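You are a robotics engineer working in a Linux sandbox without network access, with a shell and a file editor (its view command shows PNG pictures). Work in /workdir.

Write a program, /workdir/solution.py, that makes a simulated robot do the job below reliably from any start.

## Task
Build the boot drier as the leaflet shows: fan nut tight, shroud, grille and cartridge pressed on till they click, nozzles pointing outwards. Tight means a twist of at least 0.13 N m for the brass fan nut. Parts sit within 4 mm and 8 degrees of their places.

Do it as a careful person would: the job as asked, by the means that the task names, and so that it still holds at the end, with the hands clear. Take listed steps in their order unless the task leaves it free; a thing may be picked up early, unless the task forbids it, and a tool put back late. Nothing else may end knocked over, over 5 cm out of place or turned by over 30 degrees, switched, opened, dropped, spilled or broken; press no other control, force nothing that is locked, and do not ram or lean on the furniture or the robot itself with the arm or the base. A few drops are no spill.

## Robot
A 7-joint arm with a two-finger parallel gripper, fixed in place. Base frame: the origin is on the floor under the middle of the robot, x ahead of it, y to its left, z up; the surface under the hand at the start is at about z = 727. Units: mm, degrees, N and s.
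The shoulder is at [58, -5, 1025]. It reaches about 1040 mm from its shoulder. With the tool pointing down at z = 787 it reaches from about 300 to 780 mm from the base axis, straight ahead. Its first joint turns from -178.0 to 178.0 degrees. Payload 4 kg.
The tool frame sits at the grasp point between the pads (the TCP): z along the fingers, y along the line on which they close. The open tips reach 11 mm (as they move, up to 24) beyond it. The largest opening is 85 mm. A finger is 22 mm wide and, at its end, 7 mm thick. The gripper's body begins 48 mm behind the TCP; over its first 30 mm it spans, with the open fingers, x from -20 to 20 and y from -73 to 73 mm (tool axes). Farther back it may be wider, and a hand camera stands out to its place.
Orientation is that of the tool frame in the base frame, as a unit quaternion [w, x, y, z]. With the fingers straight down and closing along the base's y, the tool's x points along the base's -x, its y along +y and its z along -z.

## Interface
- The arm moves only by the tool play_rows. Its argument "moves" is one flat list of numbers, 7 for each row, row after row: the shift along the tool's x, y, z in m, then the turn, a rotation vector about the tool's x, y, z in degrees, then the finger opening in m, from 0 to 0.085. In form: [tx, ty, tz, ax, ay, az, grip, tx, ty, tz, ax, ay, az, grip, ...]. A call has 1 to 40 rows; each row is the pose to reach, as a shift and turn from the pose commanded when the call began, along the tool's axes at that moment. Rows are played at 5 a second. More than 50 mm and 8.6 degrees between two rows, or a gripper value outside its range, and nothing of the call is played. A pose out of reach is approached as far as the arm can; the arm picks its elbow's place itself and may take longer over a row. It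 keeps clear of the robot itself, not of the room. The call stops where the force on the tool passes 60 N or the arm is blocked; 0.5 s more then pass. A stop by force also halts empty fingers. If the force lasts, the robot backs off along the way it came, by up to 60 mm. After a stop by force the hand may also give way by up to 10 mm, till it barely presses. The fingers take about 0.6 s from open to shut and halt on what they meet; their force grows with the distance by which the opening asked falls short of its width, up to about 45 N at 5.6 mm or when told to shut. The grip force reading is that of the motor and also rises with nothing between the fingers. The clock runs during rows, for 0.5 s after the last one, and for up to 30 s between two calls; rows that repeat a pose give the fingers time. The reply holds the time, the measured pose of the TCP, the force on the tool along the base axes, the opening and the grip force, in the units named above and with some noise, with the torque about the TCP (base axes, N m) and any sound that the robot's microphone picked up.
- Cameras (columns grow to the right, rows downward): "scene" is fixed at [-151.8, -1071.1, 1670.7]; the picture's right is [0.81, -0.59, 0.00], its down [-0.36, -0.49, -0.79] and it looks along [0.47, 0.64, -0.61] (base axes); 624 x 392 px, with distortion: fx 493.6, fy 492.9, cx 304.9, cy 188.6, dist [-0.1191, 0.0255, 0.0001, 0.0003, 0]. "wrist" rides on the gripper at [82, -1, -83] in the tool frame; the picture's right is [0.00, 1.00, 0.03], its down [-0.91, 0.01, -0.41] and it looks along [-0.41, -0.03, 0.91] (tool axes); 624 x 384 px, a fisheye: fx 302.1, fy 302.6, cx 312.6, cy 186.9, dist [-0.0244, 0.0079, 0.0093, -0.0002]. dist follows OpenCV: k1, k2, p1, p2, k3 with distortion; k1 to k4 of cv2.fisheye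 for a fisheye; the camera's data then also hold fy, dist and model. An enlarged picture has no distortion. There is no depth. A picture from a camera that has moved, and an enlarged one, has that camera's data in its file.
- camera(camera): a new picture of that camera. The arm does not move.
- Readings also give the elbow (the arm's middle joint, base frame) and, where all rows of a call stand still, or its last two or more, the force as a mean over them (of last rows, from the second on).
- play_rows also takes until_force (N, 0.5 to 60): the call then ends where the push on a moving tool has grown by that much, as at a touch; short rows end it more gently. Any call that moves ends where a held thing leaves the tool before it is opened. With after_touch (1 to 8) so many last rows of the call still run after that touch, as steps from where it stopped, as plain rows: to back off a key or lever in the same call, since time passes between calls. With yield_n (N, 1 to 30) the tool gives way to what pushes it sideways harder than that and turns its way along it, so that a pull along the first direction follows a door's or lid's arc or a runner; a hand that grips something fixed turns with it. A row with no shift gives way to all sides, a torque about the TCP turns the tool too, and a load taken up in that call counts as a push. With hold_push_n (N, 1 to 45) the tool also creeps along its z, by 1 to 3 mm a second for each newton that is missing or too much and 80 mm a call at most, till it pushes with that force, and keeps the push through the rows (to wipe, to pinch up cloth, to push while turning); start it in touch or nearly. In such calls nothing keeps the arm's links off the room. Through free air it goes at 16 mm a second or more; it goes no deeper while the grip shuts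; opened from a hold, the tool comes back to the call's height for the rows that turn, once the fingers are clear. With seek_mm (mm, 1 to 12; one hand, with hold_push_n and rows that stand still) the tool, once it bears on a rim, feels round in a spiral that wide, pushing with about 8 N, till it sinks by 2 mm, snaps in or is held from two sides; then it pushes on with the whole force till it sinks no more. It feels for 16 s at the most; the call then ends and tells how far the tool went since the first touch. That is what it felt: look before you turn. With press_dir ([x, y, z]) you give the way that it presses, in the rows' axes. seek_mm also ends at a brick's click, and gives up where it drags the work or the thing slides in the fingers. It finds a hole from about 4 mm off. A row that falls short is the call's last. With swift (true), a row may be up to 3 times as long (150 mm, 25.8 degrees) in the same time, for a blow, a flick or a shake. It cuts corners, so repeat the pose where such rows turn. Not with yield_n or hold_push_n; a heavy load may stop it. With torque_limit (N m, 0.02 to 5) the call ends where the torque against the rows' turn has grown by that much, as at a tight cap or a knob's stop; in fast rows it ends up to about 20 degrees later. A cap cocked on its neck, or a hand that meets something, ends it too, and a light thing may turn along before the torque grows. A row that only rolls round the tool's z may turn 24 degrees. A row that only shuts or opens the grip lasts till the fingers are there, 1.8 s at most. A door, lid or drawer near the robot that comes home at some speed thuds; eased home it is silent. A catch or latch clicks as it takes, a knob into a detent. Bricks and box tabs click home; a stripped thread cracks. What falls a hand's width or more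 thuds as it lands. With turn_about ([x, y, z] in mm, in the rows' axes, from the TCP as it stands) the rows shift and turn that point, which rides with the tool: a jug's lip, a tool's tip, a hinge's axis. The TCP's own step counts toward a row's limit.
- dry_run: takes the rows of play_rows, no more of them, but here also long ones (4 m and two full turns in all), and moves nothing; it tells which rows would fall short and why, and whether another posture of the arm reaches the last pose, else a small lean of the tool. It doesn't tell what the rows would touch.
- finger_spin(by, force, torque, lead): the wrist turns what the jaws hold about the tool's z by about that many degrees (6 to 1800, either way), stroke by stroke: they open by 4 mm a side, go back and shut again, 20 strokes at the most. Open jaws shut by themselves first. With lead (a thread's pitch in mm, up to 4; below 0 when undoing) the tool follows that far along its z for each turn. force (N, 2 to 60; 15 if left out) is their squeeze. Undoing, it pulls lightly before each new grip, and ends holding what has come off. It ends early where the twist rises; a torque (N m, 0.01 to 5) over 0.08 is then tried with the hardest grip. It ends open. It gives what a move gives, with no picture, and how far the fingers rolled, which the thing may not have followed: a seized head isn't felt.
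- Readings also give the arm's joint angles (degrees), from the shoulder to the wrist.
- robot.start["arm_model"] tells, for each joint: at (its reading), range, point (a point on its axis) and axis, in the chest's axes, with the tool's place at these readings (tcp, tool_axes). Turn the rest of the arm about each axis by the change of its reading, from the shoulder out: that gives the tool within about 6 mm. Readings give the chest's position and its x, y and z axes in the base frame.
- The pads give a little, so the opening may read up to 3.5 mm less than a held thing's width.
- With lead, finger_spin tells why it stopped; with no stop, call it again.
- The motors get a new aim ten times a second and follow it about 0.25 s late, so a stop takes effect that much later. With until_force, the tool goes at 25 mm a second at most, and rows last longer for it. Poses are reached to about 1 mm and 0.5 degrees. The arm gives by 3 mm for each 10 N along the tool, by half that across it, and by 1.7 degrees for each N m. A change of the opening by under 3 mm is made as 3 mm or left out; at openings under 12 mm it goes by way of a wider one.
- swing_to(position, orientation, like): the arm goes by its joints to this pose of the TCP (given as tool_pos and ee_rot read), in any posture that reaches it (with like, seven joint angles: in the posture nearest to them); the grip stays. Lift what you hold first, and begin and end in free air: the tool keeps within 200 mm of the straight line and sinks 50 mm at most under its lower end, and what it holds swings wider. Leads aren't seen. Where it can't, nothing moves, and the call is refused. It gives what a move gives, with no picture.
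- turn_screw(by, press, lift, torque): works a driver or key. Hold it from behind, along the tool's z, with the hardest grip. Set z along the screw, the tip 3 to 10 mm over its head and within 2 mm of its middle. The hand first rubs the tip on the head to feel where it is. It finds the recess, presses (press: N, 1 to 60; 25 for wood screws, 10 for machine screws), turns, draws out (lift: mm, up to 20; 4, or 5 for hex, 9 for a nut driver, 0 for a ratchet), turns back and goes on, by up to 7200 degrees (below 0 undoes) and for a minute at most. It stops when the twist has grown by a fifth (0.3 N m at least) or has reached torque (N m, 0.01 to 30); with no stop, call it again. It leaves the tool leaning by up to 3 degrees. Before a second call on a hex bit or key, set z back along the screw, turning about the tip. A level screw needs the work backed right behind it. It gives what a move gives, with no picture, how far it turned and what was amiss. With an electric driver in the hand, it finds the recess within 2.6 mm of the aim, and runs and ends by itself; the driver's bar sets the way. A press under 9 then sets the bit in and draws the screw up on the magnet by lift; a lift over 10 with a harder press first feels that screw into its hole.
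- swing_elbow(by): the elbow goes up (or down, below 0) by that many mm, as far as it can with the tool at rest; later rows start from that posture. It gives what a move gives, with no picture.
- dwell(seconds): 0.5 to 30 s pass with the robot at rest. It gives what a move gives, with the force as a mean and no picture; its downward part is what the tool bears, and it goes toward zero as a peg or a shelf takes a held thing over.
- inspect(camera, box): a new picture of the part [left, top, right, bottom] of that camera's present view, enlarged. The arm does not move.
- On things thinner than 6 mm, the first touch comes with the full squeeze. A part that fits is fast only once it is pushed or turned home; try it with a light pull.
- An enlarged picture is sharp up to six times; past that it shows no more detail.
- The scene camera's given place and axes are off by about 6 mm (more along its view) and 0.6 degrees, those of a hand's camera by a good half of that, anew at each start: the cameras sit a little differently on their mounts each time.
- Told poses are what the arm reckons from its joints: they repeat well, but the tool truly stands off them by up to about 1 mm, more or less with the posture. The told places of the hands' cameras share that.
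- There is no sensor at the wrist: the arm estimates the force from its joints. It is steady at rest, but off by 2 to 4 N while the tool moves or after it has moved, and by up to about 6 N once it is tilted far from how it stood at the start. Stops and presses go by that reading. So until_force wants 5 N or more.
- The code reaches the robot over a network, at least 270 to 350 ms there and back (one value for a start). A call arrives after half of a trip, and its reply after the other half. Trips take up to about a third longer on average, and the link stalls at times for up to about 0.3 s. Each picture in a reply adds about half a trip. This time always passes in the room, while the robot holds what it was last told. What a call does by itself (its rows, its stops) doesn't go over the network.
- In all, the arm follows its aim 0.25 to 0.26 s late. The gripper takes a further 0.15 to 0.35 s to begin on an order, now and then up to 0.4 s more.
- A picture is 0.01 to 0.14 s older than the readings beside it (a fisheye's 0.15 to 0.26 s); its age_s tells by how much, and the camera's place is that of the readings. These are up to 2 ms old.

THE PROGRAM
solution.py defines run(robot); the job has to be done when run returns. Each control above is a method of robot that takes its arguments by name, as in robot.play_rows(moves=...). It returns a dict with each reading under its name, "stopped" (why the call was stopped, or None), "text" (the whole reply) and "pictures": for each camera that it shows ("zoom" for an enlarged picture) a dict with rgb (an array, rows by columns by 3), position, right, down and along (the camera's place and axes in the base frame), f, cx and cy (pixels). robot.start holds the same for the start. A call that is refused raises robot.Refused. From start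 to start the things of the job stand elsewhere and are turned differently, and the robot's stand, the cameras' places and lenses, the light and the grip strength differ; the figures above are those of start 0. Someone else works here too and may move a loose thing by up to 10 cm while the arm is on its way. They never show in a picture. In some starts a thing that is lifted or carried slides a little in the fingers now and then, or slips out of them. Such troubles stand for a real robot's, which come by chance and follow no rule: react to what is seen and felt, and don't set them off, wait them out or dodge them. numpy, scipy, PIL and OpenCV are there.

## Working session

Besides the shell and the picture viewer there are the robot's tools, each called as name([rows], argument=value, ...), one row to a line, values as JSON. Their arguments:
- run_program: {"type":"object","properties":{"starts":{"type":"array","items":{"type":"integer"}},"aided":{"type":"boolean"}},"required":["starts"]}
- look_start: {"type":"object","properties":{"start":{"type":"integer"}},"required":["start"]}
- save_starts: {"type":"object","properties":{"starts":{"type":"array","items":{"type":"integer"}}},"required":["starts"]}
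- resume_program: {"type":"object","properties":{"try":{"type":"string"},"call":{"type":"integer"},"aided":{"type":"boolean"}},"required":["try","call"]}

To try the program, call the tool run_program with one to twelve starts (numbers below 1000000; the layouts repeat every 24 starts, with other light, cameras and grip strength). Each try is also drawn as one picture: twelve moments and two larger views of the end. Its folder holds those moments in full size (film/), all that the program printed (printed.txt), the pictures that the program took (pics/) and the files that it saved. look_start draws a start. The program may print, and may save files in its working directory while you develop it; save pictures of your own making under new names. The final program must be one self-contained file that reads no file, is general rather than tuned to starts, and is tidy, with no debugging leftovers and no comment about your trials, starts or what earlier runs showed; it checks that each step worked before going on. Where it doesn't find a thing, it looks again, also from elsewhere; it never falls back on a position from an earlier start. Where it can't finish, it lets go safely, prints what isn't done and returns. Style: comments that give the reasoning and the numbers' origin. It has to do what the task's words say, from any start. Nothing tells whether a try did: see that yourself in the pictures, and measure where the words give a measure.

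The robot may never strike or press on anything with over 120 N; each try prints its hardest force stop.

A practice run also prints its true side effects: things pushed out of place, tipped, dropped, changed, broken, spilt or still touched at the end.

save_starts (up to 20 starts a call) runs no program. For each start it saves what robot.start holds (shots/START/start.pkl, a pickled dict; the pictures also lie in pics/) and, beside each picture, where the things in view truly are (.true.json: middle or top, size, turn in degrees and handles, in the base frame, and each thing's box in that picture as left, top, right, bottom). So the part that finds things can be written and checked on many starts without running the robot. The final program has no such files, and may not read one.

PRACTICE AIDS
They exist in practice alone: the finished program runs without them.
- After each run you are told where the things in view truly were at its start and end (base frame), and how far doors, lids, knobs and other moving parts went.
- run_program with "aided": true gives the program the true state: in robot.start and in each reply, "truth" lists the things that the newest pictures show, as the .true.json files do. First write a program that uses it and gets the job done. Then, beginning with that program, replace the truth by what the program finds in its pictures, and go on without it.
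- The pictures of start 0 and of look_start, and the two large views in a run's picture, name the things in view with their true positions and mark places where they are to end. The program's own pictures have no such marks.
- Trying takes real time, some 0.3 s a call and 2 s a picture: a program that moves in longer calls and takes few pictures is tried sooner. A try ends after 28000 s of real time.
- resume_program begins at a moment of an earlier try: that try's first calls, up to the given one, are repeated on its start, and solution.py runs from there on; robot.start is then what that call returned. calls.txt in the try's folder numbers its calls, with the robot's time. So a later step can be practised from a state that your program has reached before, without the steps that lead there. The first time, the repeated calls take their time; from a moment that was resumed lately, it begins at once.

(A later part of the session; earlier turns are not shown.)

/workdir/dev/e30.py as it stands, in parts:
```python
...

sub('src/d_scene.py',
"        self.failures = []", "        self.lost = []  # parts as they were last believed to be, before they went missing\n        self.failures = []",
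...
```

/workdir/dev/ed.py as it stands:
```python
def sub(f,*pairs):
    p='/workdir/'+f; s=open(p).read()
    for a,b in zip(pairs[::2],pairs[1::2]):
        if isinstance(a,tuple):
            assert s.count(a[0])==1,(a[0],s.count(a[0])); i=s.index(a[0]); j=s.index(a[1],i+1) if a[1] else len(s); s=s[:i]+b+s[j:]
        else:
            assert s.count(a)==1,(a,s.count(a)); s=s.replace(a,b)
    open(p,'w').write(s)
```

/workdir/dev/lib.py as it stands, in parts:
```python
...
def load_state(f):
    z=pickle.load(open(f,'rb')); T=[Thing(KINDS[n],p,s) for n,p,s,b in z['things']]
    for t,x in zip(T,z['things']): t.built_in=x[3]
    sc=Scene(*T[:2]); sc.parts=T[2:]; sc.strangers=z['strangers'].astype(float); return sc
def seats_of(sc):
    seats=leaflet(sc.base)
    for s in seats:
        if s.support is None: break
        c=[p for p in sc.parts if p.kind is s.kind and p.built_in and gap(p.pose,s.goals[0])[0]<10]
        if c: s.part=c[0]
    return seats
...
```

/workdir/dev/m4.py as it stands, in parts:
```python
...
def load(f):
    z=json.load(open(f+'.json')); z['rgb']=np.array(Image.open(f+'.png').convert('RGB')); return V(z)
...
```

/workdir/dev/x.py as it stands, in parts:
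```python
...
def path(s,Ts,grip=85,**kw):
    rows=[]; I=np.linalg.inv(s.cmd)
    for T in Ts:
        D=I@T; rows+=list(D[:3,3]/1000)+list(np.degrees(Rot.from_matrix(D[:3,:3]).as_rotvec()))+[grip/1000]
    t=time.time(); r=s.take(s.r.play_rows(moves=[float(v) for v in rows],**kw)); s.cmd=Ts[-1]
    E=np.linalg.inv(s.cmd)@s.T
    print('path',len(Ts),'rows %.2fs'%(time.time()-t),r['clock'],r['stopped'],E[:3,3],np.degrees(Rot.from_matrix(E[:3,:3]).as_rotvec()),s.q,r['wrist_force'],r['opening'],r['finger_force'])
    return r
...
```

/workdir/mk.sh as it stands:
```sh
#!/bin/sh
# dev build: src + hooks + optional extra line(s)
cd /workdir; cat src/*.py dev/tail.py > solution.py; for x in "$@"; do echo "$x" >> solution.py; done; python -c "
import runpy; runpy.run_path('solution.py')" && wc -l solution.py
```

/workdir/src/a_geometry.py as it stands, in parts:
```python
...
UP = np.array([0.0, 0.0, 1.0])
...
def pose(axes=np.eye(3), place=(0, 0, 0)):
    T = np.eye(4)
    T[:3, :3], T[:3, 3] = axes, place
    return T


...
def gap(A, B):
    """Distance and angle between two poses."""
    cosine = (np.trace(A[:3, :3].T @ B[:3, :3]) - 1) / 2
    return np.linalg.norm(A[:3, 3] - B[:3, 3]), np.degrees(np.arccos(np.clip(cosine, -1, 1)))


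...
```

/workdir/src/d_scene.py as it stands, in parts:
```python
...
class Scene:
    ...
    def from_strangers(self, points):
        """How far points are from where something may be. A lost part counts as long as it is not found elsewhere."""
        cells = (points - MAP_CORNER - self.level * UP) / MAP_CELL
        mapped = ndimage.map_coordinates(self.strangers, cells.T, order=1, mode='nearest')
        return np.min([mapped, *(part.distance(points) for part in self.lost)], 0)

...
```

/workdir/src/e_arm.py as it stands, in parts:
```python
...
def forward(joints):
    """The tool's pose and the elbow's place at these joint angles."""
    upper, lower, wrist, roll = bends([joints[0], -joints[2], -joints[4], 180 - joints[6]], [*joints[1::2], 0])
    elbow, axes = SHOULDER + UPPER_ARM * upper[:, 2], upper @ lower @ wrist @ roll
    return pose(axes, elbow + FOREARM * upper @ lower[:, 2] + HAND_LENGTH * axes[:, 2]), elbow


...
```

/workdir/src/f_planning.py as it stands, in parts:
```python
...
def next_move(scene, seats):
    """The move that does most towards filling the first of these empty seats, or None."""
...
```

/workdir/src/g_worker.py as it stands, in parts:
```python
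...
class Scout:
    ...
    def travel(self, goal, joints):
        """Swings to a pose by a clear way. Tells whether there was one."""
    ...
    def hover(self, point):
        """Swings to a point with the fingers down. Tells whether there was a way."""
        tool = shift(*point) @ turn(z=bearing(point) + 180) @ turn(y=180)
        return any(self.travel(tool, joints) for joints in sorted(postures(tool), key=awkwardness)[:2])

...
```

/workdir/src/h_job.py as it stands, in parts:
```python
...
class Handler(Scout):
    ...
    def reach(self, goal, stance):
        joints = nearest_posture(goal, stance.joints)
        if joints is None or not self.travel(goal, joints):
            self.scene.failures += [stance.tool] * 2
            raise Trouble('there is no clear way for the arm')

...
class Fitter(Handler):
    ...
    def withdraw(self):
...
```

run_program(starts=[145,151,153,154,155,156,158,159,160,162,164,165])

```text
start 145: the program ran to its end; ended at 155 s after 76 calls; force stops 0; side effects: none; picture: runs/029_start145/film.png
truly, at the start (base frame, mm): boot drier base middle [750.0, -32.0, 795.0], turned -75.0 degrees; grey drip dish middle [529.0, 325.0, 757.0], turned 34.0 degrees; long white duct middle [800.0, 202.0, 795.0], turned -28.0 degrees; short yellow duct middle [663.0, 389.0, 785.0], turned 69.0 degrees; orange nozzle middle [722.0, -307.0, 799.0], turned -88.0 degrees; grey drip dish middle [537.0, 154.0, 757.0], turned 14.0 degrees; long white duct middle [703.0, 277.0, 807.0], turned 92.0 degrees; short yellow duct middle [607.0, 395.0, 785.0], turned -34.0 degrees; orange nozzle middle [660.0, -384.0, 766.0], turned -108.0 degrees; grey drip dish middle [377.0, 353.0, 752.0], turned 118.0 degrees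; long white duct middle [635.0, 205.0, 807.0], turned 92.0 degrees; orange nozzle middle [573.0, -312.0, 799.0], turned -88.0 degrees; grey drip dish middle [382.0, 179.0, 753.0], turned 161.0 degrees; long white duct middle [633.0, 275.0, 807.0], turned 92.0 degrees; orange nozzle middle [418.0, -287.0, 766.0], turned 136.0 degrees; black fan rotor middle [497.0, 35.0, 762.0], turned 47.0 degrees
truly, at the end (base frame, mm): boot drier base middle [750.0, -32.0, 795.0], turned -75.0 degrees; grey drip dish middle [529.0, 325.0, 757.0], turned 34.0 degrees; long white duct middle [800.0, 202.0, 795.0], turned -28.0 degrees; short yellow duct middle [663.0, 389.0, 785.0], turned 69.0 degrees; orange nozzle middle [722.0, -307.0, 799.0], turned -88.0 degrees; grey drip dish middle [537.0, 154.0, 757.0], turned 14.0 degrees; long white duct middle [703.0, 277.0, 807.0], turned 92.0 degrees; short yellow duct middle [607.0, 395.0, 785.0], turned -34.0 degrees; orange nozzle middle [660.0, -384.0, 766.0], turned -108.0 degrees; grey drip dish middle [377.0, 353.0, 752.0], turned 118.0 degrees; long white duct middle [635.0, 205.0, 807.0], turned 92.0 degrees; orange nozzle middle [573.0, -312.0, 799.0], turned -88.0 degrees; grey drip dish middle [382.0, 179.0, 753.0], turned 161.0 degrees; long white duct middle [633.0, 275.0, 807.0], turned 92.0 degrees; orange nozzle middle [418.0, -287.0, 766.0], turned 136.0 degrees; black fan rotor middle [497.0, 35.0, 762.0], turned 47.0 degrees

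start 151: the program ran to its end; ended at 152 s after 76 calls; force stops 0; side effects: none; picture: runs/029_start151/film.png
truly, at the start (base frame, mm): boot drier base middle [747.0, -68.0, 784.0], turned -75.0 degrees; grey drip dish middle [522.0, 344.0, 744.0], turned -91.0 degrees; long white duct middle [808.0, 202.0, 782.0], turned 14.0 degrees; short yellow duct middle [668.0, 417.0, 760.0], turned 170.0 degrees; orange nozzle middle [784.0, -321.0, 753.0], turned 135.0 degrees; grey drip dish middle [564.0, 178.0, 744.0], turned -16.0 degrees; long white duct middle [706.0, 276.0, 794.0], turned 94.0 degrees; short yellow duct middle [611.0, 391.0, 772.0], turned 70.0 degrees; orange nozzle middle [667.0, -312.0, 786.0], turned -86.0 degrees; grey drip dish middle [368.0, 344.0, 739.0], turned -24.0 degrees; long white duct middle [641.0, 202.0, 794.0], turned 94.0 degrees; orange nozzle middle [416.0, -321.0, 746.0], turned -19.0 degrees; grey drip dish middle [453.0, 193.0, 744.0], turned 104.0 degrees; long white duct middle [574.0, 274.0, 794.0], turned 155.0 degrees; orange nozzle middle [608.0, -385.0, 760.0], turned -81.0 degrees; black fan rotor middle [503.0, 61.0, 749.0], turned -6.0 degrees
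truly, at the end (base frame, mm): boot drier base middle [747.0, -68.0, 784.0], turned -75.0 degrees; grey drip dish middle [522.0, 344.0, 744.0], turned -91.0 degrees; long white duct middle [808.0, 202.0, 782.0], turned 14.0 degrees; short yellow duct middle [668.0, 417.0, 760.0], turned 170.0 degrees; orange nozzle middle [784.0, -321.0, 753.0], turned 135.0 degrees; grey drip dish middle [564.0, 178.0, 744.0], turned -16.0 degrees; long white duct middle [706.0, 276.0, 794.0], turned 94.0 degrees; short yellow duct middle [611.0, 391.0, 772.0], turned 70.0 degrees; orange nozzle middle [667.0, -312.0, 786.0], turned -86.0 degrees; grey drip dish middle [368.0, 344.0, 739.0], turned -24.0 degrees; long white duct middle [641.0, 202.0, 794.0], turned 94.0 degrees; orange nozzle middle [416.0, -321.0, 746.0], turned -19.0 degrees; grey drip dish middle [453.0, 193.0, 744.0], turned 104.0 degrees; long white duct middle [574.0, 274.0, 794.0], turned 155.0 degrees; orange nozzle middle [608.0, -385.0, 760.0], turned -81.0 degrees; black fan rotor middle [503.0, 61.0, 749.0], turned -6.0 degrees

start 153: the program ran to its end; ended at 159 s after 76 calls; force stops 0; side effects: none; picture: runs/029_start153/film.png
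truly, at the start (base frame, mm): boot drier base middle [725.0, -98.0, 783.0], turned -6.0 degrees; grey drip dish middle [531.0, 390.0, 745.0], turned 8.0 degrees; long white duct middle [773.0, 155.0, 795.0], turned -171.0 degrees; short yellow duct middle [621.0, 395.0, 773.0], turned 101.0 degrees; orange nozzle middle [733.0, -303.0, 787.0], turned -90.0 degrees; grey drip dish middle [563.0, 190.0, 745.0], turned 168.0 degrees; long white duct middle [731.0, 281.0, 795.0], turned 90.0 degrees; short yellow duct middle [661.0, 351.0, 773.0], turned 90.0 degrees; orange nozzle middle [714.0, -381.0, 754.0], turned 40.0 degrees; grey drip dish middle [417.0, 303.0, 742.0], turned -13.0 degrees; long white duct middle [661.0, 211.0, 795.0], turned 90.0 degrees; orange nozzle middle [458.0, -360.0, 754.0], turned 103.0 degrees; grey drip dish middle [437.0, 213.0, 745.0], turned 41.0 degrees; long white duct middle [661.0, 281.0, 795.0], turned 90.0 degrees; orange nozzle middle [520.0, -404.0, 754.0], turned 128.0 degrees; black fan rotor middle [532.0, 111.0, 750.0], turned 75.0 degrees
truly, at the end (base frame, mm): boot drier base middle [725.0, -98.0, 783.0], turned -6.0 degrees; grey drip dish middle [531.0, 390.0, 745.0], turned 8.0 degrees; long white duct middle [773.0, 155.0, 795.0], turned -171.0 degrees; short yellow duct middle [621.0, 395.0, 773.0], turned 101.0 degrees; orange nozzle middle [733.0, -303.0, 787.0], turned -90.0 degrees; grey drip dish middle [563.0, 190.0, 745.0], turned 168.0 degrees; long white duct middle [731.0, 281.0, 795.0], turned 90.0 degrees; short yellow duct middle [661.0, 351.0, 773.0], turned 90.0 degrees; orange nozzle middle [714.0, -381.0, 754.0], turned 40.0 degrees; grey drip dish middle [417.0, 303.0, 742.0], turned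 -13.0 degrees; long white duct middle [661.0, 211.0, 795.0], turned 90.0 degrees; orange nozzle middle [458.0, -360.0, 754.0], turned 103.0 degrees; grey drip dish middle [437.0, 213.0, 745.0], turned 41.0 degrees; long white duct middle [661.0, 281.0, 795.0], turned 90.0 degrees; orange nozzle middle [520.0, -404.0, 754.0], turned 128.0 degrees; black fan rotor middle [532.0, 111.0, 750.0], turned 75.0 degrees

start 154: the program ran to its end; ended at 154 s after 77 calls; force stops 0; side effects: none; picture: runs/029_start154/film.png
truly, at the start (base frame, mm): boot drier base middle [690.0, -126.0, 797.0], turned 159.0 degrees; grey drip dish middle [542.0, 382.0, 759.0], turned -127.0 degrees; long white duct middle [771.0, 218.0, 797.0], turned -55.0 degrees; short yellow duct middle [675.0, 427.0, 787.0], turned 50.0 degrees; orange nozzle middle [688.0, -279.0, 802.0], turned -91.0 degrees; grey drip dish middle [542.0, 242.0, 759.0], turned 61.0 degrees; long white duct middle [703.0, 305.0, 809.0], turned 89.0 degrees; short yellow duct middle [633.0, 307.0, 787.0], turned 89.0 degrees; orange nozzle middle [595.0, -388.0, 768.0], turned -66.0 degrees; grey drip dish middle [390.0, 409.0, 756.0], turned 0.0 degrees; long white duct middle [632.0, 237.0, 809.0], turned 89.0 degrees; orange nozzle middle [538.0, -275.0, 802.0], turned -91.0 degrees; grey drip dish middle [394.0, 234.0, 758.0], turned -41.0 degrees; long white duct middle [635.0, 377.0, 809.0], turned 89.0 degrees; orange nozzle middle [450.0, -263.0, 802.0], turned -9.0 degrees; black fan rotor middle [515.0, 157.0, 764.0], turned -18.0 degrees
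truly, at the end (base frame, mm): boot drier base middle [690.0, -126.0, 797.0], turned 159.0 degrees; grey drip dish middle [542.0, 382.0, 759.0], turned -127.0 degrees; long white duct middle [771.0, 218.0, 797.0], turned -55.0 degrees; short yellow duct middle [675.0, 427.0, 787.0], turned 50.0 degrees; orange nozzle middle [688.0, -279.0, 802.0], turned -91.0 degrees; grey drip dish middle [542.0, 242.0, 759.0], turned 61.0 degrees; long white duct middle [703.0, 305.0, 809.0], turned 89.0 degrees; short yellow duct middle [633.0, 307.0, 787.0], turned 89.0 degrees; orange nozzle middle [595.0, -388.0, 768.0], turned -66.0 degrees; grey drip dish middle [390.0, 409.0, 756.0], turned 0.0 degrees; long white duct middle [632.0, 237.0, 809.0], turned 89.0 degrees; orange nozzle middle [538.0, -275.0, 802.0], turned -91.0 degrees; grey drip dish middle [394.0, 234.0, 758.0], turned -41.0 degrees; long white duct middle [635.0, 377.0, 809.0], turned 89.0 degrees; orange nozzle middle [450.0, -263.0, 802.0], turned -9.0 degrees; black fan rotor middle [515.0, 157.0, 764.0], turned -18.0 degrees

start 155: the program ran to its end; ended at 162 s after 78 calls; force stops 0; side effects: none; picture: runs/029_start155/film.png
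truly, at the start (base frame, mm): boot drier base middle [626.0, -39.0, 786.0], turned -72.0 degrees; grey drip dish middle [461.0, 391.0, 746.0], turned -171.0 degrees; long white duct middle [519.0, 275.0, 796.0], turned -27.0 degrees; short yellow duct middle [562.0, 393.0, 774.0], turned -55.0 degrees; orange nozzle middle [681.0, -345.0, 755.0], turned 72.0 degrees; grey drip dish middle [374.0, 77.0, 746.0], turned 121.0 degrees; long white duct middle [650.0, 286.0, 796.0], turned 95.0 degrees; short yellow duct middle [532.0, 217.0, 774.0], turned -147.0 degrees; orange nozzle middle [781.0, -373.0, 752.0], turned 109.0 degrees; grey drip dish middle [320.0, 327.0, 742.0], turned -24.0 degrees; long white duct middle [577.0, 150.0, 796.0], turned 63.0 degrees; orange nozzle middle [387.0, -360.0, 746.0], turned -33.0 degrees; grey drip dish middle [332.0, 184.0, 741.0], turned 82.0 degrees; long white duct middle [580.0, 280.0, 796.0], turned 95.0 degrees; orange nozzle middle [500.0, -421.0, 755.0], turned 97.0 degrees; black fan rotor middle [491.0, -212.0, 751.0], turned -14.0 degrees
truly, at the end (base frame, mm): boot drier base middle [626.0, -39.0, 786.0], turned -72.0 degrees; grey drip dish middle [461.0, 391.0, 746.0], turned -171.0 degrees; long white duct middle [519.0, 275.0, 796.0], turned -27.0 degrees; short yellow duct middle [562.0, 393.0, 774.0], turned -55.0 degrees; orange nozzle middle [681.0, -345.0, 755.0], turned 72.0 degrees; grey drip dish middle [374.0, 77.0, 746.0], turned 121.0 degrees; long white duct middle [650.0, 286.0, 796.0], turned 95.0 degrees; short yellow duct middle [532.0, 217.0, 774.0], turned -147.0 degrees; orange nozzle middle [781.0, -373.0, 752.0], turned 109.0 degrees; grey drip dish middle [320.0, 327.0,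 742.0], turned -24.0 degrees; long white duct middle [577.0, 150.0, 796.0], turned 63.0 degrees; orange nozzle middle [387.0, -360.0, 746.0], turned -33.0 degrees; grey drip dish middle [332.0, 184.0, 741.0], turned 82.0 degrees; long white duct middle [580.0, 280.0, 796.0], turned 95.0 degrees; orange nozzle middle [500.0, -421.0, 755.0], turned 97.0 degrees; black fan rotor middle [491.0, -212.0, 751.0], turned -14.0 degrees

start 156: the program ran to its end; ended at 162 s after 76 calls; force stops 0; side effects: none; picture: runs/029_start156/film.png
truly, at the start (base frame, mm): boot drier base middle [658.0, -88.0, 800.0], turned -77.0 degrees; grey drip dish middle [512.0, 325.0, 760.0], turned 147.0 degrees; long white duct middle [721.0, 130.0, 810.0], turned 156.0 degrees; short yellow duct middle [599.0, 349.0, 788.0], turned 0.0 degrees; orange nozzle middle [744.0, -454.0, 764.0], turned -162.0 degrees; grey drip dish middle [536.0, 136.0, 760.0], turned -70.0 degrees; long white duct middle [674.0, 239.0, 810.0], turned 90.0 degrees; short yellow duct middle [671.0, 380.0, 776.0], turned -10.0 degrees; orange nozzle middle [699.0, -391.0, 769.0], turned -125.0 degrees; grey drip dish middle [433.0, 263.0, 760.0], turned 108.0 degrees; long white duct middle [603.0, 169.0, 810.0], turned 90.0 degrees; orange nozzle middle [500.0, -348.0, 782.0], turned 45.0 degrees; grey drip dish middle [335.0, 176.0, 748.0], turned -79.0 degrees; long white duct middle [604.0, 239.0, 810.0], turned 90.0 degrees; orange nozzle middle [382.0, -369.0, 769.0], turned -5.0 degrees; black fan rotor middle [397.0, -170.0, 765.0], turned 19.0 degrees
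truly, at the end (base frame, mm): boot drier base middle [658.0, -88.0, 800.0], turned -77.0 degrees; grey drip dish middle [512.0, 325.0, 760.0], turned 147.0 degrees; long white duct middle [721.0, 130.0, 810.0], turned 156.0 degrees; short yellow duct middle [599.0, 349.0, 788.0], turned 0.0 degrees; orange nozzle middle [744.0, -454.0, 764.0], turned -162.0 degrees; grey drip dish middle [536.0, 136.0, 760.0], turned -70.0 degrees; long white duct middle [674.0, 239.0, 810.0], turned 90.0 degrees; short yellow duct middle [671.0, 380.0, 776.0], turned -10.0 degrees; orange nozzle middle [699.0, -391.0, 769.0], turned -125.0 degrees; grey drip dish middle [433.0, 263.0, 760.0], turned 108.0 degrees; long white duct middle [603.0, 169.0, 810.0], turned 90.0 degrees; orange nozzle middle [500.0, -348.0, 782.0], turned 45.0 degrees; grey drip dish middle [335.0, 176.0, 748.0], turned -79.0 degrees; long white duct middle [604.0, 239.0, 810.0], turned 90.0 degrees; orange nozzle middle [382.0, -369.0, 769.0], turned -5.0 degrees; black fan rotor middle [397.0, -170.0, 765.0], turned 19.0 degrees

start 158: the program ran to its end; ended at 157 s after 77 calls; force stops 0; side effects: none; picture: runs/029_start158/film.png
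truly, at the start (base frame, mm): boot drier base middle [644.0, -219.0, 798.0], turned -94.0 degrees; grey drip dish middle [594.0, 183.0, 758.0], turned 161.0 degrees; long white duct middle [818.0, 15.0, 796.0], turned -33.0 degrees; short yellow duct middle [669.0, 113.0, 786.0], turned 85.0 degrees; orange nozzle middle [797.0, -448.0, 755.0], turned 161.0 degrees; grey drip dish middle [571.0, 87.0, 758.0], turned 134.0 degrees; long white duct middle [689.0, 233.0, 808.0], turned -35.0 degrees; short yellow duct middle [675.0, 183.0, 786.0], turned 85.0 degrees; orange nozzle middle [617.0, -469.0, 800.0], turned -95.0 degrees; grey drip dish middle [490.0, 193.0, 758.0], turned 50.0 degrees; long white duct middle [663.0, 43.0, 808.0], turned 85.0 degrees; orange nozzle middle [486.0, -520.0, 767.0], turned -61.0 degrees; grey drip dish middle [401.0, 106.0, 752.0], turned 28.0 degrees; long white duct middle [744.0, 177.0, 808.0], turned 85.0 degrees; orange nozzle middle [403.0, -519.0, 767.0], turned 123.0 degrees; black fan rotor middle [479.0, -45.0, 763.0], turned 160.0 degrees
truly, at the end (base frame, mm): boot drier base middle [644.0, -219.0, 798.0], turned -94.0 degrees; grey drip dish middle [594.0, 183.0, 758.0], turned 161.0 degrees; long white duct middle [818.0, 15.0, 796.0], turned -33.0 degrees; short yellow duct middle [669.0, 113.0, 786.0], turned 85.0 degrees; orange nozzle middle [797.0, -448.0, 755.0], turned 161.0 degrees; grey drip dish middle [571.0, 87.0, 758.0], turned 134.0 degrees; long white duct middle [689.0, 233.0, 808.0], turned -35.0 degrees; short yellow duct middle [675.0, 183.0, 786.0], turned 85.0 degrees; orange nozzle middle [617.0, -469.0, 800.0], turned -95.0 degrees; grey drip dish middle [490.0, 193.0, 758.0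], turned 50.0 degrees; long white duct middle [663.0, 43.0, 808.0], turned 85.0 degrees; orange nozzle middle [486.0, -520.0, 767.0], turned -61.0 degrees; grey drip dish middle [401.0, 106.0, 752.0], turned 28.0 degrees; long white duct middle [744.0, 177.0, 808.0], turned 85.0 degrees; orange nozzle middle [403.0, -519.0, 767.0], turned 123.0 degrees; black fan rotor middle [479.0, -45.0, 763.0], turned 160.0 degrees

start 159: the program ran to its end; ended at 161 s after 76 calls; force stops 0; side effects: none; picture: runs/029_start159/film.png
truly, at the start (base frame, mm): boot drier base middle [669.0, -86.0, 793.0], turned -86.0 degrees; grey drip dish middle [545.0, 307.0, 753.0], turned 37.0 degrees; long white duct middle [739.0, 134.0, 803.0], turned -46.0 degrees; short yellow duct middle [652.0, 400.0, 769.0], turned 31.0 degrees; orange nozzle middle [676.0, -392.0, 762.0], turned -108.0 degrees; grey drip dish middle [568.0, 155.0, 753.0], turned 51.0 degrees; long white duct middle [712.0, 248.0, 803.0], turned 93.0 degrees; short yellow duct middle [557.0, 497.0, 749.0], turned -179.0 degrees; orange nozzle middle [800.0, -399.0, 762.0], turned -1.0 degrees; grey drip dish middle [386.0, 319.0, 749.0], turned -119.0 degrees; long white duct middle [646.0, 174.0, 803.0], turned 93.0 degrees; orange nozzle middle [555.0, -327.0, 770.0], turned 93.0 degrees; grey drip dish middle [464.0, 166.0, 753.0], turned -100.0 degrees; long white duct middle [642.0, 244.0, 803.0], turned 93.0 degrees; orange nozzle middle [472.0, -447.0, 762.0], turned -60.0 degrees; black fan rotor middle [477.0, 42.0, 758.0], turned -12.0 degrees
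truly, at the end (base frame, mm): boot drier base middle [669.0, -86.0, 793.0], turned -86.0 degrees; grey drip dish middle [545.0, 307.0, 753.0], turned 37.0 degrees; long white duct middle [739.0, 134.0, 803.0], turned -46.0 degrees; short yellow duct middle [652.0, 400.0, 769.0], turned 31.0 degrees; orange nozzle middle [676.0, -392.0, 762.0], turned -108.0 degrees; grey drip dish middle [568.0, 155.0, 753.0], turned 51.0 degrees; long white duct middle [712.0, 248.0, 803.0], turned 93.0 degrees; short yellow duct middle [557.0, 497.0, 749.0], turned -179.0 degrees; orange nozzle middle [800.0, -399.0, 762.0], turned -1.0 degrees; grey drip dish middle [386.0, 319.0, 749.0], turned -119.0 degrees; long white duct middle [646.0, 174.0, 803.0], turned 93.0 degrees; orange nozzle middle [555.0, -327.0, 770.0], turned 93.0 degrees; grey drip dish middle [464.0, 166.0, 753.0], turned -100.0 degrees; long white duct middle [642.0, 244.0, 803.0], turned 93.0 degrees; orange nozzle middle [472.0, -447.0, 762.0], turned -60.0 degrees; black fan rotor middle [477.0, 42.0, 758.0], turned -12.0 degrees

start 160: the program ran to its end; ended at 157 s after 76 calls; force stops 0; side effects: none; picture: runs/029_start160/film.png
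truly, at the start (base frame, mm): boot drier base middle [648.0, -135.0, 790.0], turned -100.0 degrees; grey drip dish middle [547.0, 237.0, 750.0], turned -85.0 degrees; long white duct middle [779.0, 94.0, 800.0], turned 148.0 degrees; short yellow duct middle [666.0, 93.0, 778.0], turned 89.0 degrees; orange nozzle middle [830.0, -428.0, 747.0], turned 107.0 degrees; grey drip dish middle [578.0, 116.0, 750.0], turned 173.0 degrees; long white duct middle [738.0, 232.0, 800.0], turned 89.0 degrees; short yellow duct middle [672.0, 274.0, 778.0], turned -45.0 degrees; orange nozzle middle [647.0, -564.0, 759.0], turned -109.0 degrees; grey drip dish middle [404.0, 254.0, 745.0], turned -143.0 degrees; long white duct middle [737.0, 162.0, 800.0], turned 89.0 degrees; orange nozzle middle [597.0, -436.0, 769.0], turned 46.0 degrees; grey drip dish middle [460.0, 154.0, 750.0], turned -152.0 degrees; long white duct middle [667.0, 163.0, 800.0], turned 89.0 degrees; orange nozzle middle [471.0, -529.0, 759.0], turned -158.0 degrees; black fan rotor middle [503.0, 13.0, 755.0], turned -68.0 degrees
truly, at the end (base frame, mm): boot drier base middle [648.0, -135.0, 790.0], turned -100.0 degrees; grey drip dish middle [547.0, 237.0, 750.0], turned -85.0 degrees; long white duct middle [779.0, 94.0, 800.0], turned 148.0 degrees; short yellow duct middle [666.0, 93.0, 778.0], turned 89.0 degrees; orange nozzle middle [830.0, -428.0, 747.0], turned 107.0 degrees; grey drip dish middle [578.0, 116.0, 750.0], turned 173.0 degrees; long white duct middle [738.0, 232.0, 800.0], turned 89.0 degrees; short yellow duct middle [672.0, 274.0, 778.0], turned -45.0 degrees; orange nozzle middle [647.0, -564.0, 759.0], turned -109.0 degrees; grey drip dish middle [404.0, 254.0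, 745.0], turned -143.0 degrees; long white duct middle [737.0, 162.0, 800.0], turned 89.0 degrees; orange nozzle middle [597.0, -436.0, 769.0], turned 46.0 degrees; grey drip dish middle [460.0, 154.0, 750.0], turned -152.0 degrees; long white duct middle [667.0, 163.0, 800.0], turned 89.0 degrees; orange nozzle middle [471.0, -529.0, 759.0], turned -158.0 degrees; black fan rotor middle [503.0, 13.0, 755.0], turned -68.0 degrees

start 162: the program ran to its end; ended at 157 s after 76 calls; force stops 0; side effects: none; picture: runs/029_start162/film.png
truly, at the start (base frame, mm): boot drier base middle [634.0, -127.0, 797.0], turned 81.0 degrees; grey drip dish middle [521.0, 278.0, 757.0], turned -20.0 degrees; long white duct middle [769.0, 125.0, 795.0], turned -4.0 degrees; short yellow duct middle [671.0, 320.0, 785.0], turned 30.0 degrees; orange nozzle middle [764.0, -373.0, 754.0], turned -168.0 degrees; grey drip dish middle [540.0, 160.0, 757.0], turned -56.0 degrees; long white duct middle [695.0, 204.0, 807.0], turned 86.0 degrees; short yellow duct middle [620.0, 139.0, 785.0], turned 86.0 degrees; orange nozzle middle [673.0, -497.0, 766.0], turned 6.0 degrees; grey drip dish middle [424.0, 295.0, 757.0], turned 61.0 degrees; long white duct middle [630.0, 279.0, 807.0], turned 86.0 degrees; orange nozzle middle [504.0, -422.0, 766.0], turned 59.0 degrees; grey drip dish middle [441.0, 124.0, 757.0], turned 64.0 degrees; long white duct middle [625.0, 209.0, 807.0], turned 86.0 degrees; orange nozzle middle [386.0, -374.0, 766.0], turned 1.0 degrees; black fan rotor middle [467.0, 38.0, 762.0], turned 46.0 degrees
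truly, at the end (base frame, mm): boot drier base middle [634.0, -127.0, 797.0], turned 81.0 degrees; grey drip dish middle [521.0, 278.0, 757.0], turned -20.0 degrees; long white duct middle [769.0, 125.0, 795.0], turned -4.0 degrees; short yellow duct middle [671.0, 320.0, 785.0], turned 30.0 degrees; orange nozzle middle [764.0, -373.0, 754.0], turned -168.0 degrees; grey drip dish middle [540.0, 160.0, 757.0], turned -56.0 degrees; long white duct middle [695.0, 204.0, 807.0], turned 86.0 degrees; short yellow duct middle [620.0, 139.0, 785.0], turned 86.0 degrees; orange nozzle middle [673.0, -497.0, 766.0], turned 6.0 degrees; grey drip dish middle [424.0, 295.0, 757.0], turned 61.0 degrees; long white duct middle [630.0, 279.0, 807.0], turned 86.0 degrees; orange nozzle middle [504.0, -422.0, 766.0], turned 59.0 degrees; grey drip dish middle [441.0, 124.0, 757.0], turned 64.0 degrees; long white duct middle [625.0, 209.0, 807.0], turned 86.0 degrees; orange nozzle middle [386.0, -374.0, 766.0], turned 1.0 degrees; black fan rotor middle [467.0, 38.0, 762.0], turned 46.0 degrees

start 164: the program ran to its end; ended at 160 s after 76 calls; force stops 0; side effects: none; picture: runs/029_start164/film.png
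truly, at the start (base frame, mm): boot drier base middle [672.0, -196.0, 794.0], turned -3.0 degrees; grey drip dish middle [541.0, 226.0, 756.0], turned 157.0 degrees; long white duct middle [625.0, 9.0, 806.0], turned -144.0 degrees; short yellow duct middle [674.0, 347.0, 772.0], turned 134.0 degrees; orange nozzle middle [686.0, -382.0, 798.0], turned -91.0 degrees; grey drip dish middle [543.0, 109.0, 756.0], turned 83.0 degrees; long white duct middle [693.0, 202.0, 806.0], turned 89.0 degrees; short yellow duct middle [605.0, 404.0, 752.0], turned -95.0 degrees; orange nozzle middle [611.0, -381.0, 798.0], turned -91.0 degrees; grey drip dish middle [414.0, 285.0, 756.0], turned -148.0 degrees; long white duct middle [622.0, 133.0, 806.0], turned 89.0 degrees; orange nozzle middle [621.0, -503.0, 765.0], turned -90.0 degrees; grey drip dish middle [425.0, 103.0, 756.0], turned 177.0 degrees; long white duct middle [623.0, 203.0, 806.0], turned 89.0 degrees; orange nozzle middle [417.0, -476.0, 765.0], turned 120.0 degrees; black fan rotor middle [538.0, 2.0, 761.0], turned 127.0 degrees
truly, at the end (base frame, mm): boot drier base middle [672.0, -196.0, 794.0], turned -3.0 degrees; grey drip dish middle [541.0, 226.0, 756.0], turned 157.0 degrees; long white duct middle [625.0, 9.0, 806.0], turned -144.0 degrees; short yellow duct middle [674.0, 347.0, 772.0], turned 134.0 degrees; orange nozzle middle [686.0, -382.0, 798.0], turned -91.0 degrees; grey drip dish middle [543.0, 109.0, 756.0], turned 83.0 degrees; long white duct middle [693.0, 202.0, 806.0], turned 89.0 degrees; short yellow duct middle [605.0, 404.0, 752.0], turned -95.0 degrees; orange nozzle middle [611.0, -381.0, 798.0], turned -91.0 degrees; grey drip dish middle [414.0, 285.0, 756.0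], turned -148.0 degrees; long white duct middle [622.0, 133.0, 806.0], turned 89.0 degrees; orange nozzle middle [621.0, -503.0, 765.0], turned -90.0 degrees; grey drip dish middle [425.0, 103.0, 756.0], turned 177.0 degrees; long white duct middle [623.0, 203.0, 806.0], turned 89.0 degrees; orange nozzle middle [417.0, -476.0, 765.0], turned 120.0 degrees; black fan rotor middle [538.0, 2.0, 761.0], turned 127.0 degrees

start 165: the program ran to its end; ended at 159 s after 77 calls; force stops 0; side effects: none; picture: runs/029_start165/film.png
truly, at the start (base frame, mm): boot drier base middle [653.0, 21.0, 796.0], turned 49.0 degrees; grey drip dish middle [493.0, 350.0, 756.0], turned 103.0 degrees; long white duct middle [662.0, 249.0, 806.0], turned 93.0 degrees; short yellow duct middle [585.0, 385.0, 784.0], turned 93.0 degrees; orange nozzle middle [777.0, -268.0, 757.0], turned 106.0 degrees; grey drip dish middle [519.0, 227.0, 756.0], turned 13.0 degrees; long white duct middle [655.0, 389.0, 806.0], turned 93.0 degrees; short yellow duct middle [659.0, 319.0, 784.0], turned 93.0 degrees; orange nozzle middle [617.0, -265.0, 799.0], turned 127.0 degrees; grey drip dish middle [319.0, 318.0, 751.0], turned -48.0 degrees; long white duct middle [592.0, 246.0, 806.0], turned 93.0 degrees; orange nozzle middle [367.0, -324.0, 761.0], turned 69.0 degrees; grey drip dish middle [428.0, 228.0, 756.0], turned 85.0 degrees; long white duct middle [619.0, 527.0, 752.0], turned -176.0 degrees; orange nozzle middle [531.0, -310.0, 765.0], turned 42.0 degrees; black fan rotor middle [444.0, 129.0, 761.0], turned 42.0 degrees
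truly, at the end (base frame, mm): boot drier base middle [653.0, 21.0, 796.0], turned 49.0 degrees; grey drip dish middle [493.0, 350.0, 756.0], turned 103.0 degrees; long white duct middle [662.0, 249.0, 806.0], turned 93.0 degrees; short yellow duct middle [585.0, 385.0, 784.0], turned 93.0 degrees; orange nozzle middle [777.0, -268.0, 757.0], turned 106.0 degrees; grey drip dish middle [519.0, 227.0, 756.0], turned 13.0 degrees; long white duct middle [655.0, 389.0, 806.0], turned 93.0 degrees; short yellow duct middle [659.0, 319.0, 784.0], turned 93.0 degrees; orange nozzle middle [617.0, -265.0, 799.0], turned 127.0 degrees; grey drip dish middle [319.0, 318.0, 751.0], turned -48.0 degrees; long white duct middle [592.0, 246.0, 806.0], turned 93.0 degrees; orange nozzle middle [367.0, -324.0, 761.0], turned 69.0 degrees; grey drip dish middle [428.0, 228.0, 756.0], turned 85.0 degrees; long white duct middle [619.0, 527.0, 752.0], turned -176.0 degrees; orange nozzle middle [531.0, -310.0, 765.0], turned 42.0 degrees; black fan rotor middle [444.0, 129.0, 761.0], turned 42.0 degrees
```

```bash
cd /workdir; tail -n 14 runs/029_start145/out.txt | cut -c1-200; for d in runs/029_*; do tail -n3 $d/out.txt | head -1; done | sort | uniq -c
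```

```text
    ~~~~~~~~~^^^^^^^^^^^^^^^^^^^^^^^^^^^^^^^^^^^^^^^^^^^^^^^^^^^^^^^^^^^^^^^^^^^^^^^^
  File "solution.py", line 1012, in find
    self.admit(thing)
    ~~~~~~~~~~^^^^^^^
  File "solution.py", line 975, in admit
    if self.from_strangers(thing.middle + (thing.kind.shape.radius + 35) * UP) < 0:  # it may be a pattern on a taller thing
       ~~~~~~~~~~~~~~~~~~~^^^^^^^^^^^^^^^^^^^^^^^^^^^^^^^^^^^^^^^^^^^^^^^^^^^^
  File "solution.py", line 1066, in from_strangers
    mapped = ndimage.map_coordinates(self.strangers, cells.T, order=1, mode='nearest')
    raise RuntimeError('input and output rank must be > 0')
RuntimeError: input and output rank must be > 0

#76 154s/154 end 319 MB
     12 RuntimeError: input and output rank must be > 0
```

```bash
cd /workdir && python - <<'E'
import sys; sys.path.insert(0,'dev')
from ed import sub
sub('src/d_scene.py',"        if self.from_strangers(thing.middle + (thing.kind.shape.radius + 35) * UP) < 0:  # it may be a pattern on a taller thing\n",
"        over = thing.middle + [(thing.kind.shape.radius + 35) * UP]\n        if self.from_strangers(over)[0] < 0:  # it may be a pattern on a taller thing, so it needs a closer look\n")
E
cat > dev/tt.py <<'E'
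from lib import *
class Fake:
    Refused=RuntimeError
    def __init__(s,z):
        s.q=np.array([0,20,0,80,0,80,0.]); s.start=dict(s.r(),pictures=dict(wrist=z['lens']))
    def r(s):
        T=forward(s.q)[0]; x,y,z,w=Rotation.from_matrix(T[:3,:3]).as_quat()
        return {'ee_rot':[w,x,y,z],'tool_pos':T[:3,3],'joint angles':s.q,'opening':60,'ft_torque':[0,0,0],'wrist_force':[0,0,0],'stopped':None}
    def swing_to(s,position,orientation,like):
        s.q=np.array(like); print('  ',np.round(position),s.q.round(),gap(forward(s.q)[0],pose(Rotation.from_quat([*orientation[1:],orientation[0]]).as_matrix(),position))); return s.r()
f='runs/028_start146/'+sorted([x.split('/')[-1] for x in glob.glob('runs/028_start146/state*')],key=lambda x:int(x[5:-4]))[-1]
F=Fitter(Fake(pickle.load(open(f,'rb'))))
print(F.hover((500,200,1100)))
F.scene=load_state(f); p=next_move(F.scene,[s for s in seats_of(F.scene) if not s.part])
F.reach(p.pick.aside,p.pick); q=np.array([10,30,0,90,20,-40,30.]); print(F.travel(forward(q)[0],q)); F.withdraw()
E
export OMP_NUM_THREADS=1; (python dev/tt.py > /tmp/s1.txt 2>&1 & timeout 500 python dev/surv.py src 028_start150 028_start147 028_start141 > /tmp/s2.txt 2>&1; wait); cut -c1-150 /tmp/s1.txt /tmp/s2.txt; ./mk.sh && rm -rf old/src029 && cp -r src old/src030
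```

```text
   [ 500.  200. 1100.] [24. 24. -0. 66.  0. 90. -3.] (np.float64(3.26540580689313e-13), np.float64(0.0))
True
   [ 581.  -49. 1078.] [ -4.  29.  -0.  62.   2.  88. -30.] (np.float64(0.0), np.float64(0.0))
   [ 520. -322. 1053.] [-33.  34.  -0.  58.   3.  86. -57.] (np.float64(2.5421149729252077e-13), np.float64(0.0))
   [ 630. -391.  853.] [-33.  62.  -0.  39.   3.  77. -57.] (np.float64(3.639754730461873e-13), np.float64(0.0))
   [ 520. -322. 1053.] [-33.  34.  -0.  58.   3.  86. -57.] (np.float64(1.6077746776921858e-13), np.float64(0.0))
   [ 695. -251. 1045.] [-18.  33.  -0.  69.   9.  51. -27.] (np.float64(0.0), np.float64(0.0))
   [ 820.  -70. 1091.] [-4. 31. -0. 80. 15. 15.  3.] (np.float64(0.0), np.float64(0.0))
   [ 879.  -33. 1235.] [ -4.  31.  -0.  80.  15. -15.   3.] (np.float64(0.0), np.float64(0.0))
   [ 818.  203. 1275.] [ 10.  30.   0.  90.  20. -40.  30.] (np.float64(0.0), np.float64(0.0))
True
   [ 825.  115. 1283.] [  7.  24.  -0.  86.  14. -15.  21.] (np.float64(0.0), np.float64(0.0))
   [ 779.   70. 1136.] [ 7. 24. -0. 86. 14. 15. 21.] (np.float64(0.0), np.float64(0.0))
   [ 633.    4. 1126.] [ 4. 16. -0. 80.  7. 56. 11.] (np.float64(0.0), np.float64(1.7075472925031877e-06))
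   [ 430.    0. 1173.] [-0.  8. -0. 75. -0. 97. -0.] (np.float64(3.410605131648481e-13), np.float64(0.0))
028_start150 43s cartridge 0.45 -fan nut +fan nut 0.67
028_start147 39s -cartridge
028_start141 59s -grille -filter cartridge 0.51 -fan nut +fan nut 0.61 +grille 0.53 +filter 0.44
2377 solution.py
```

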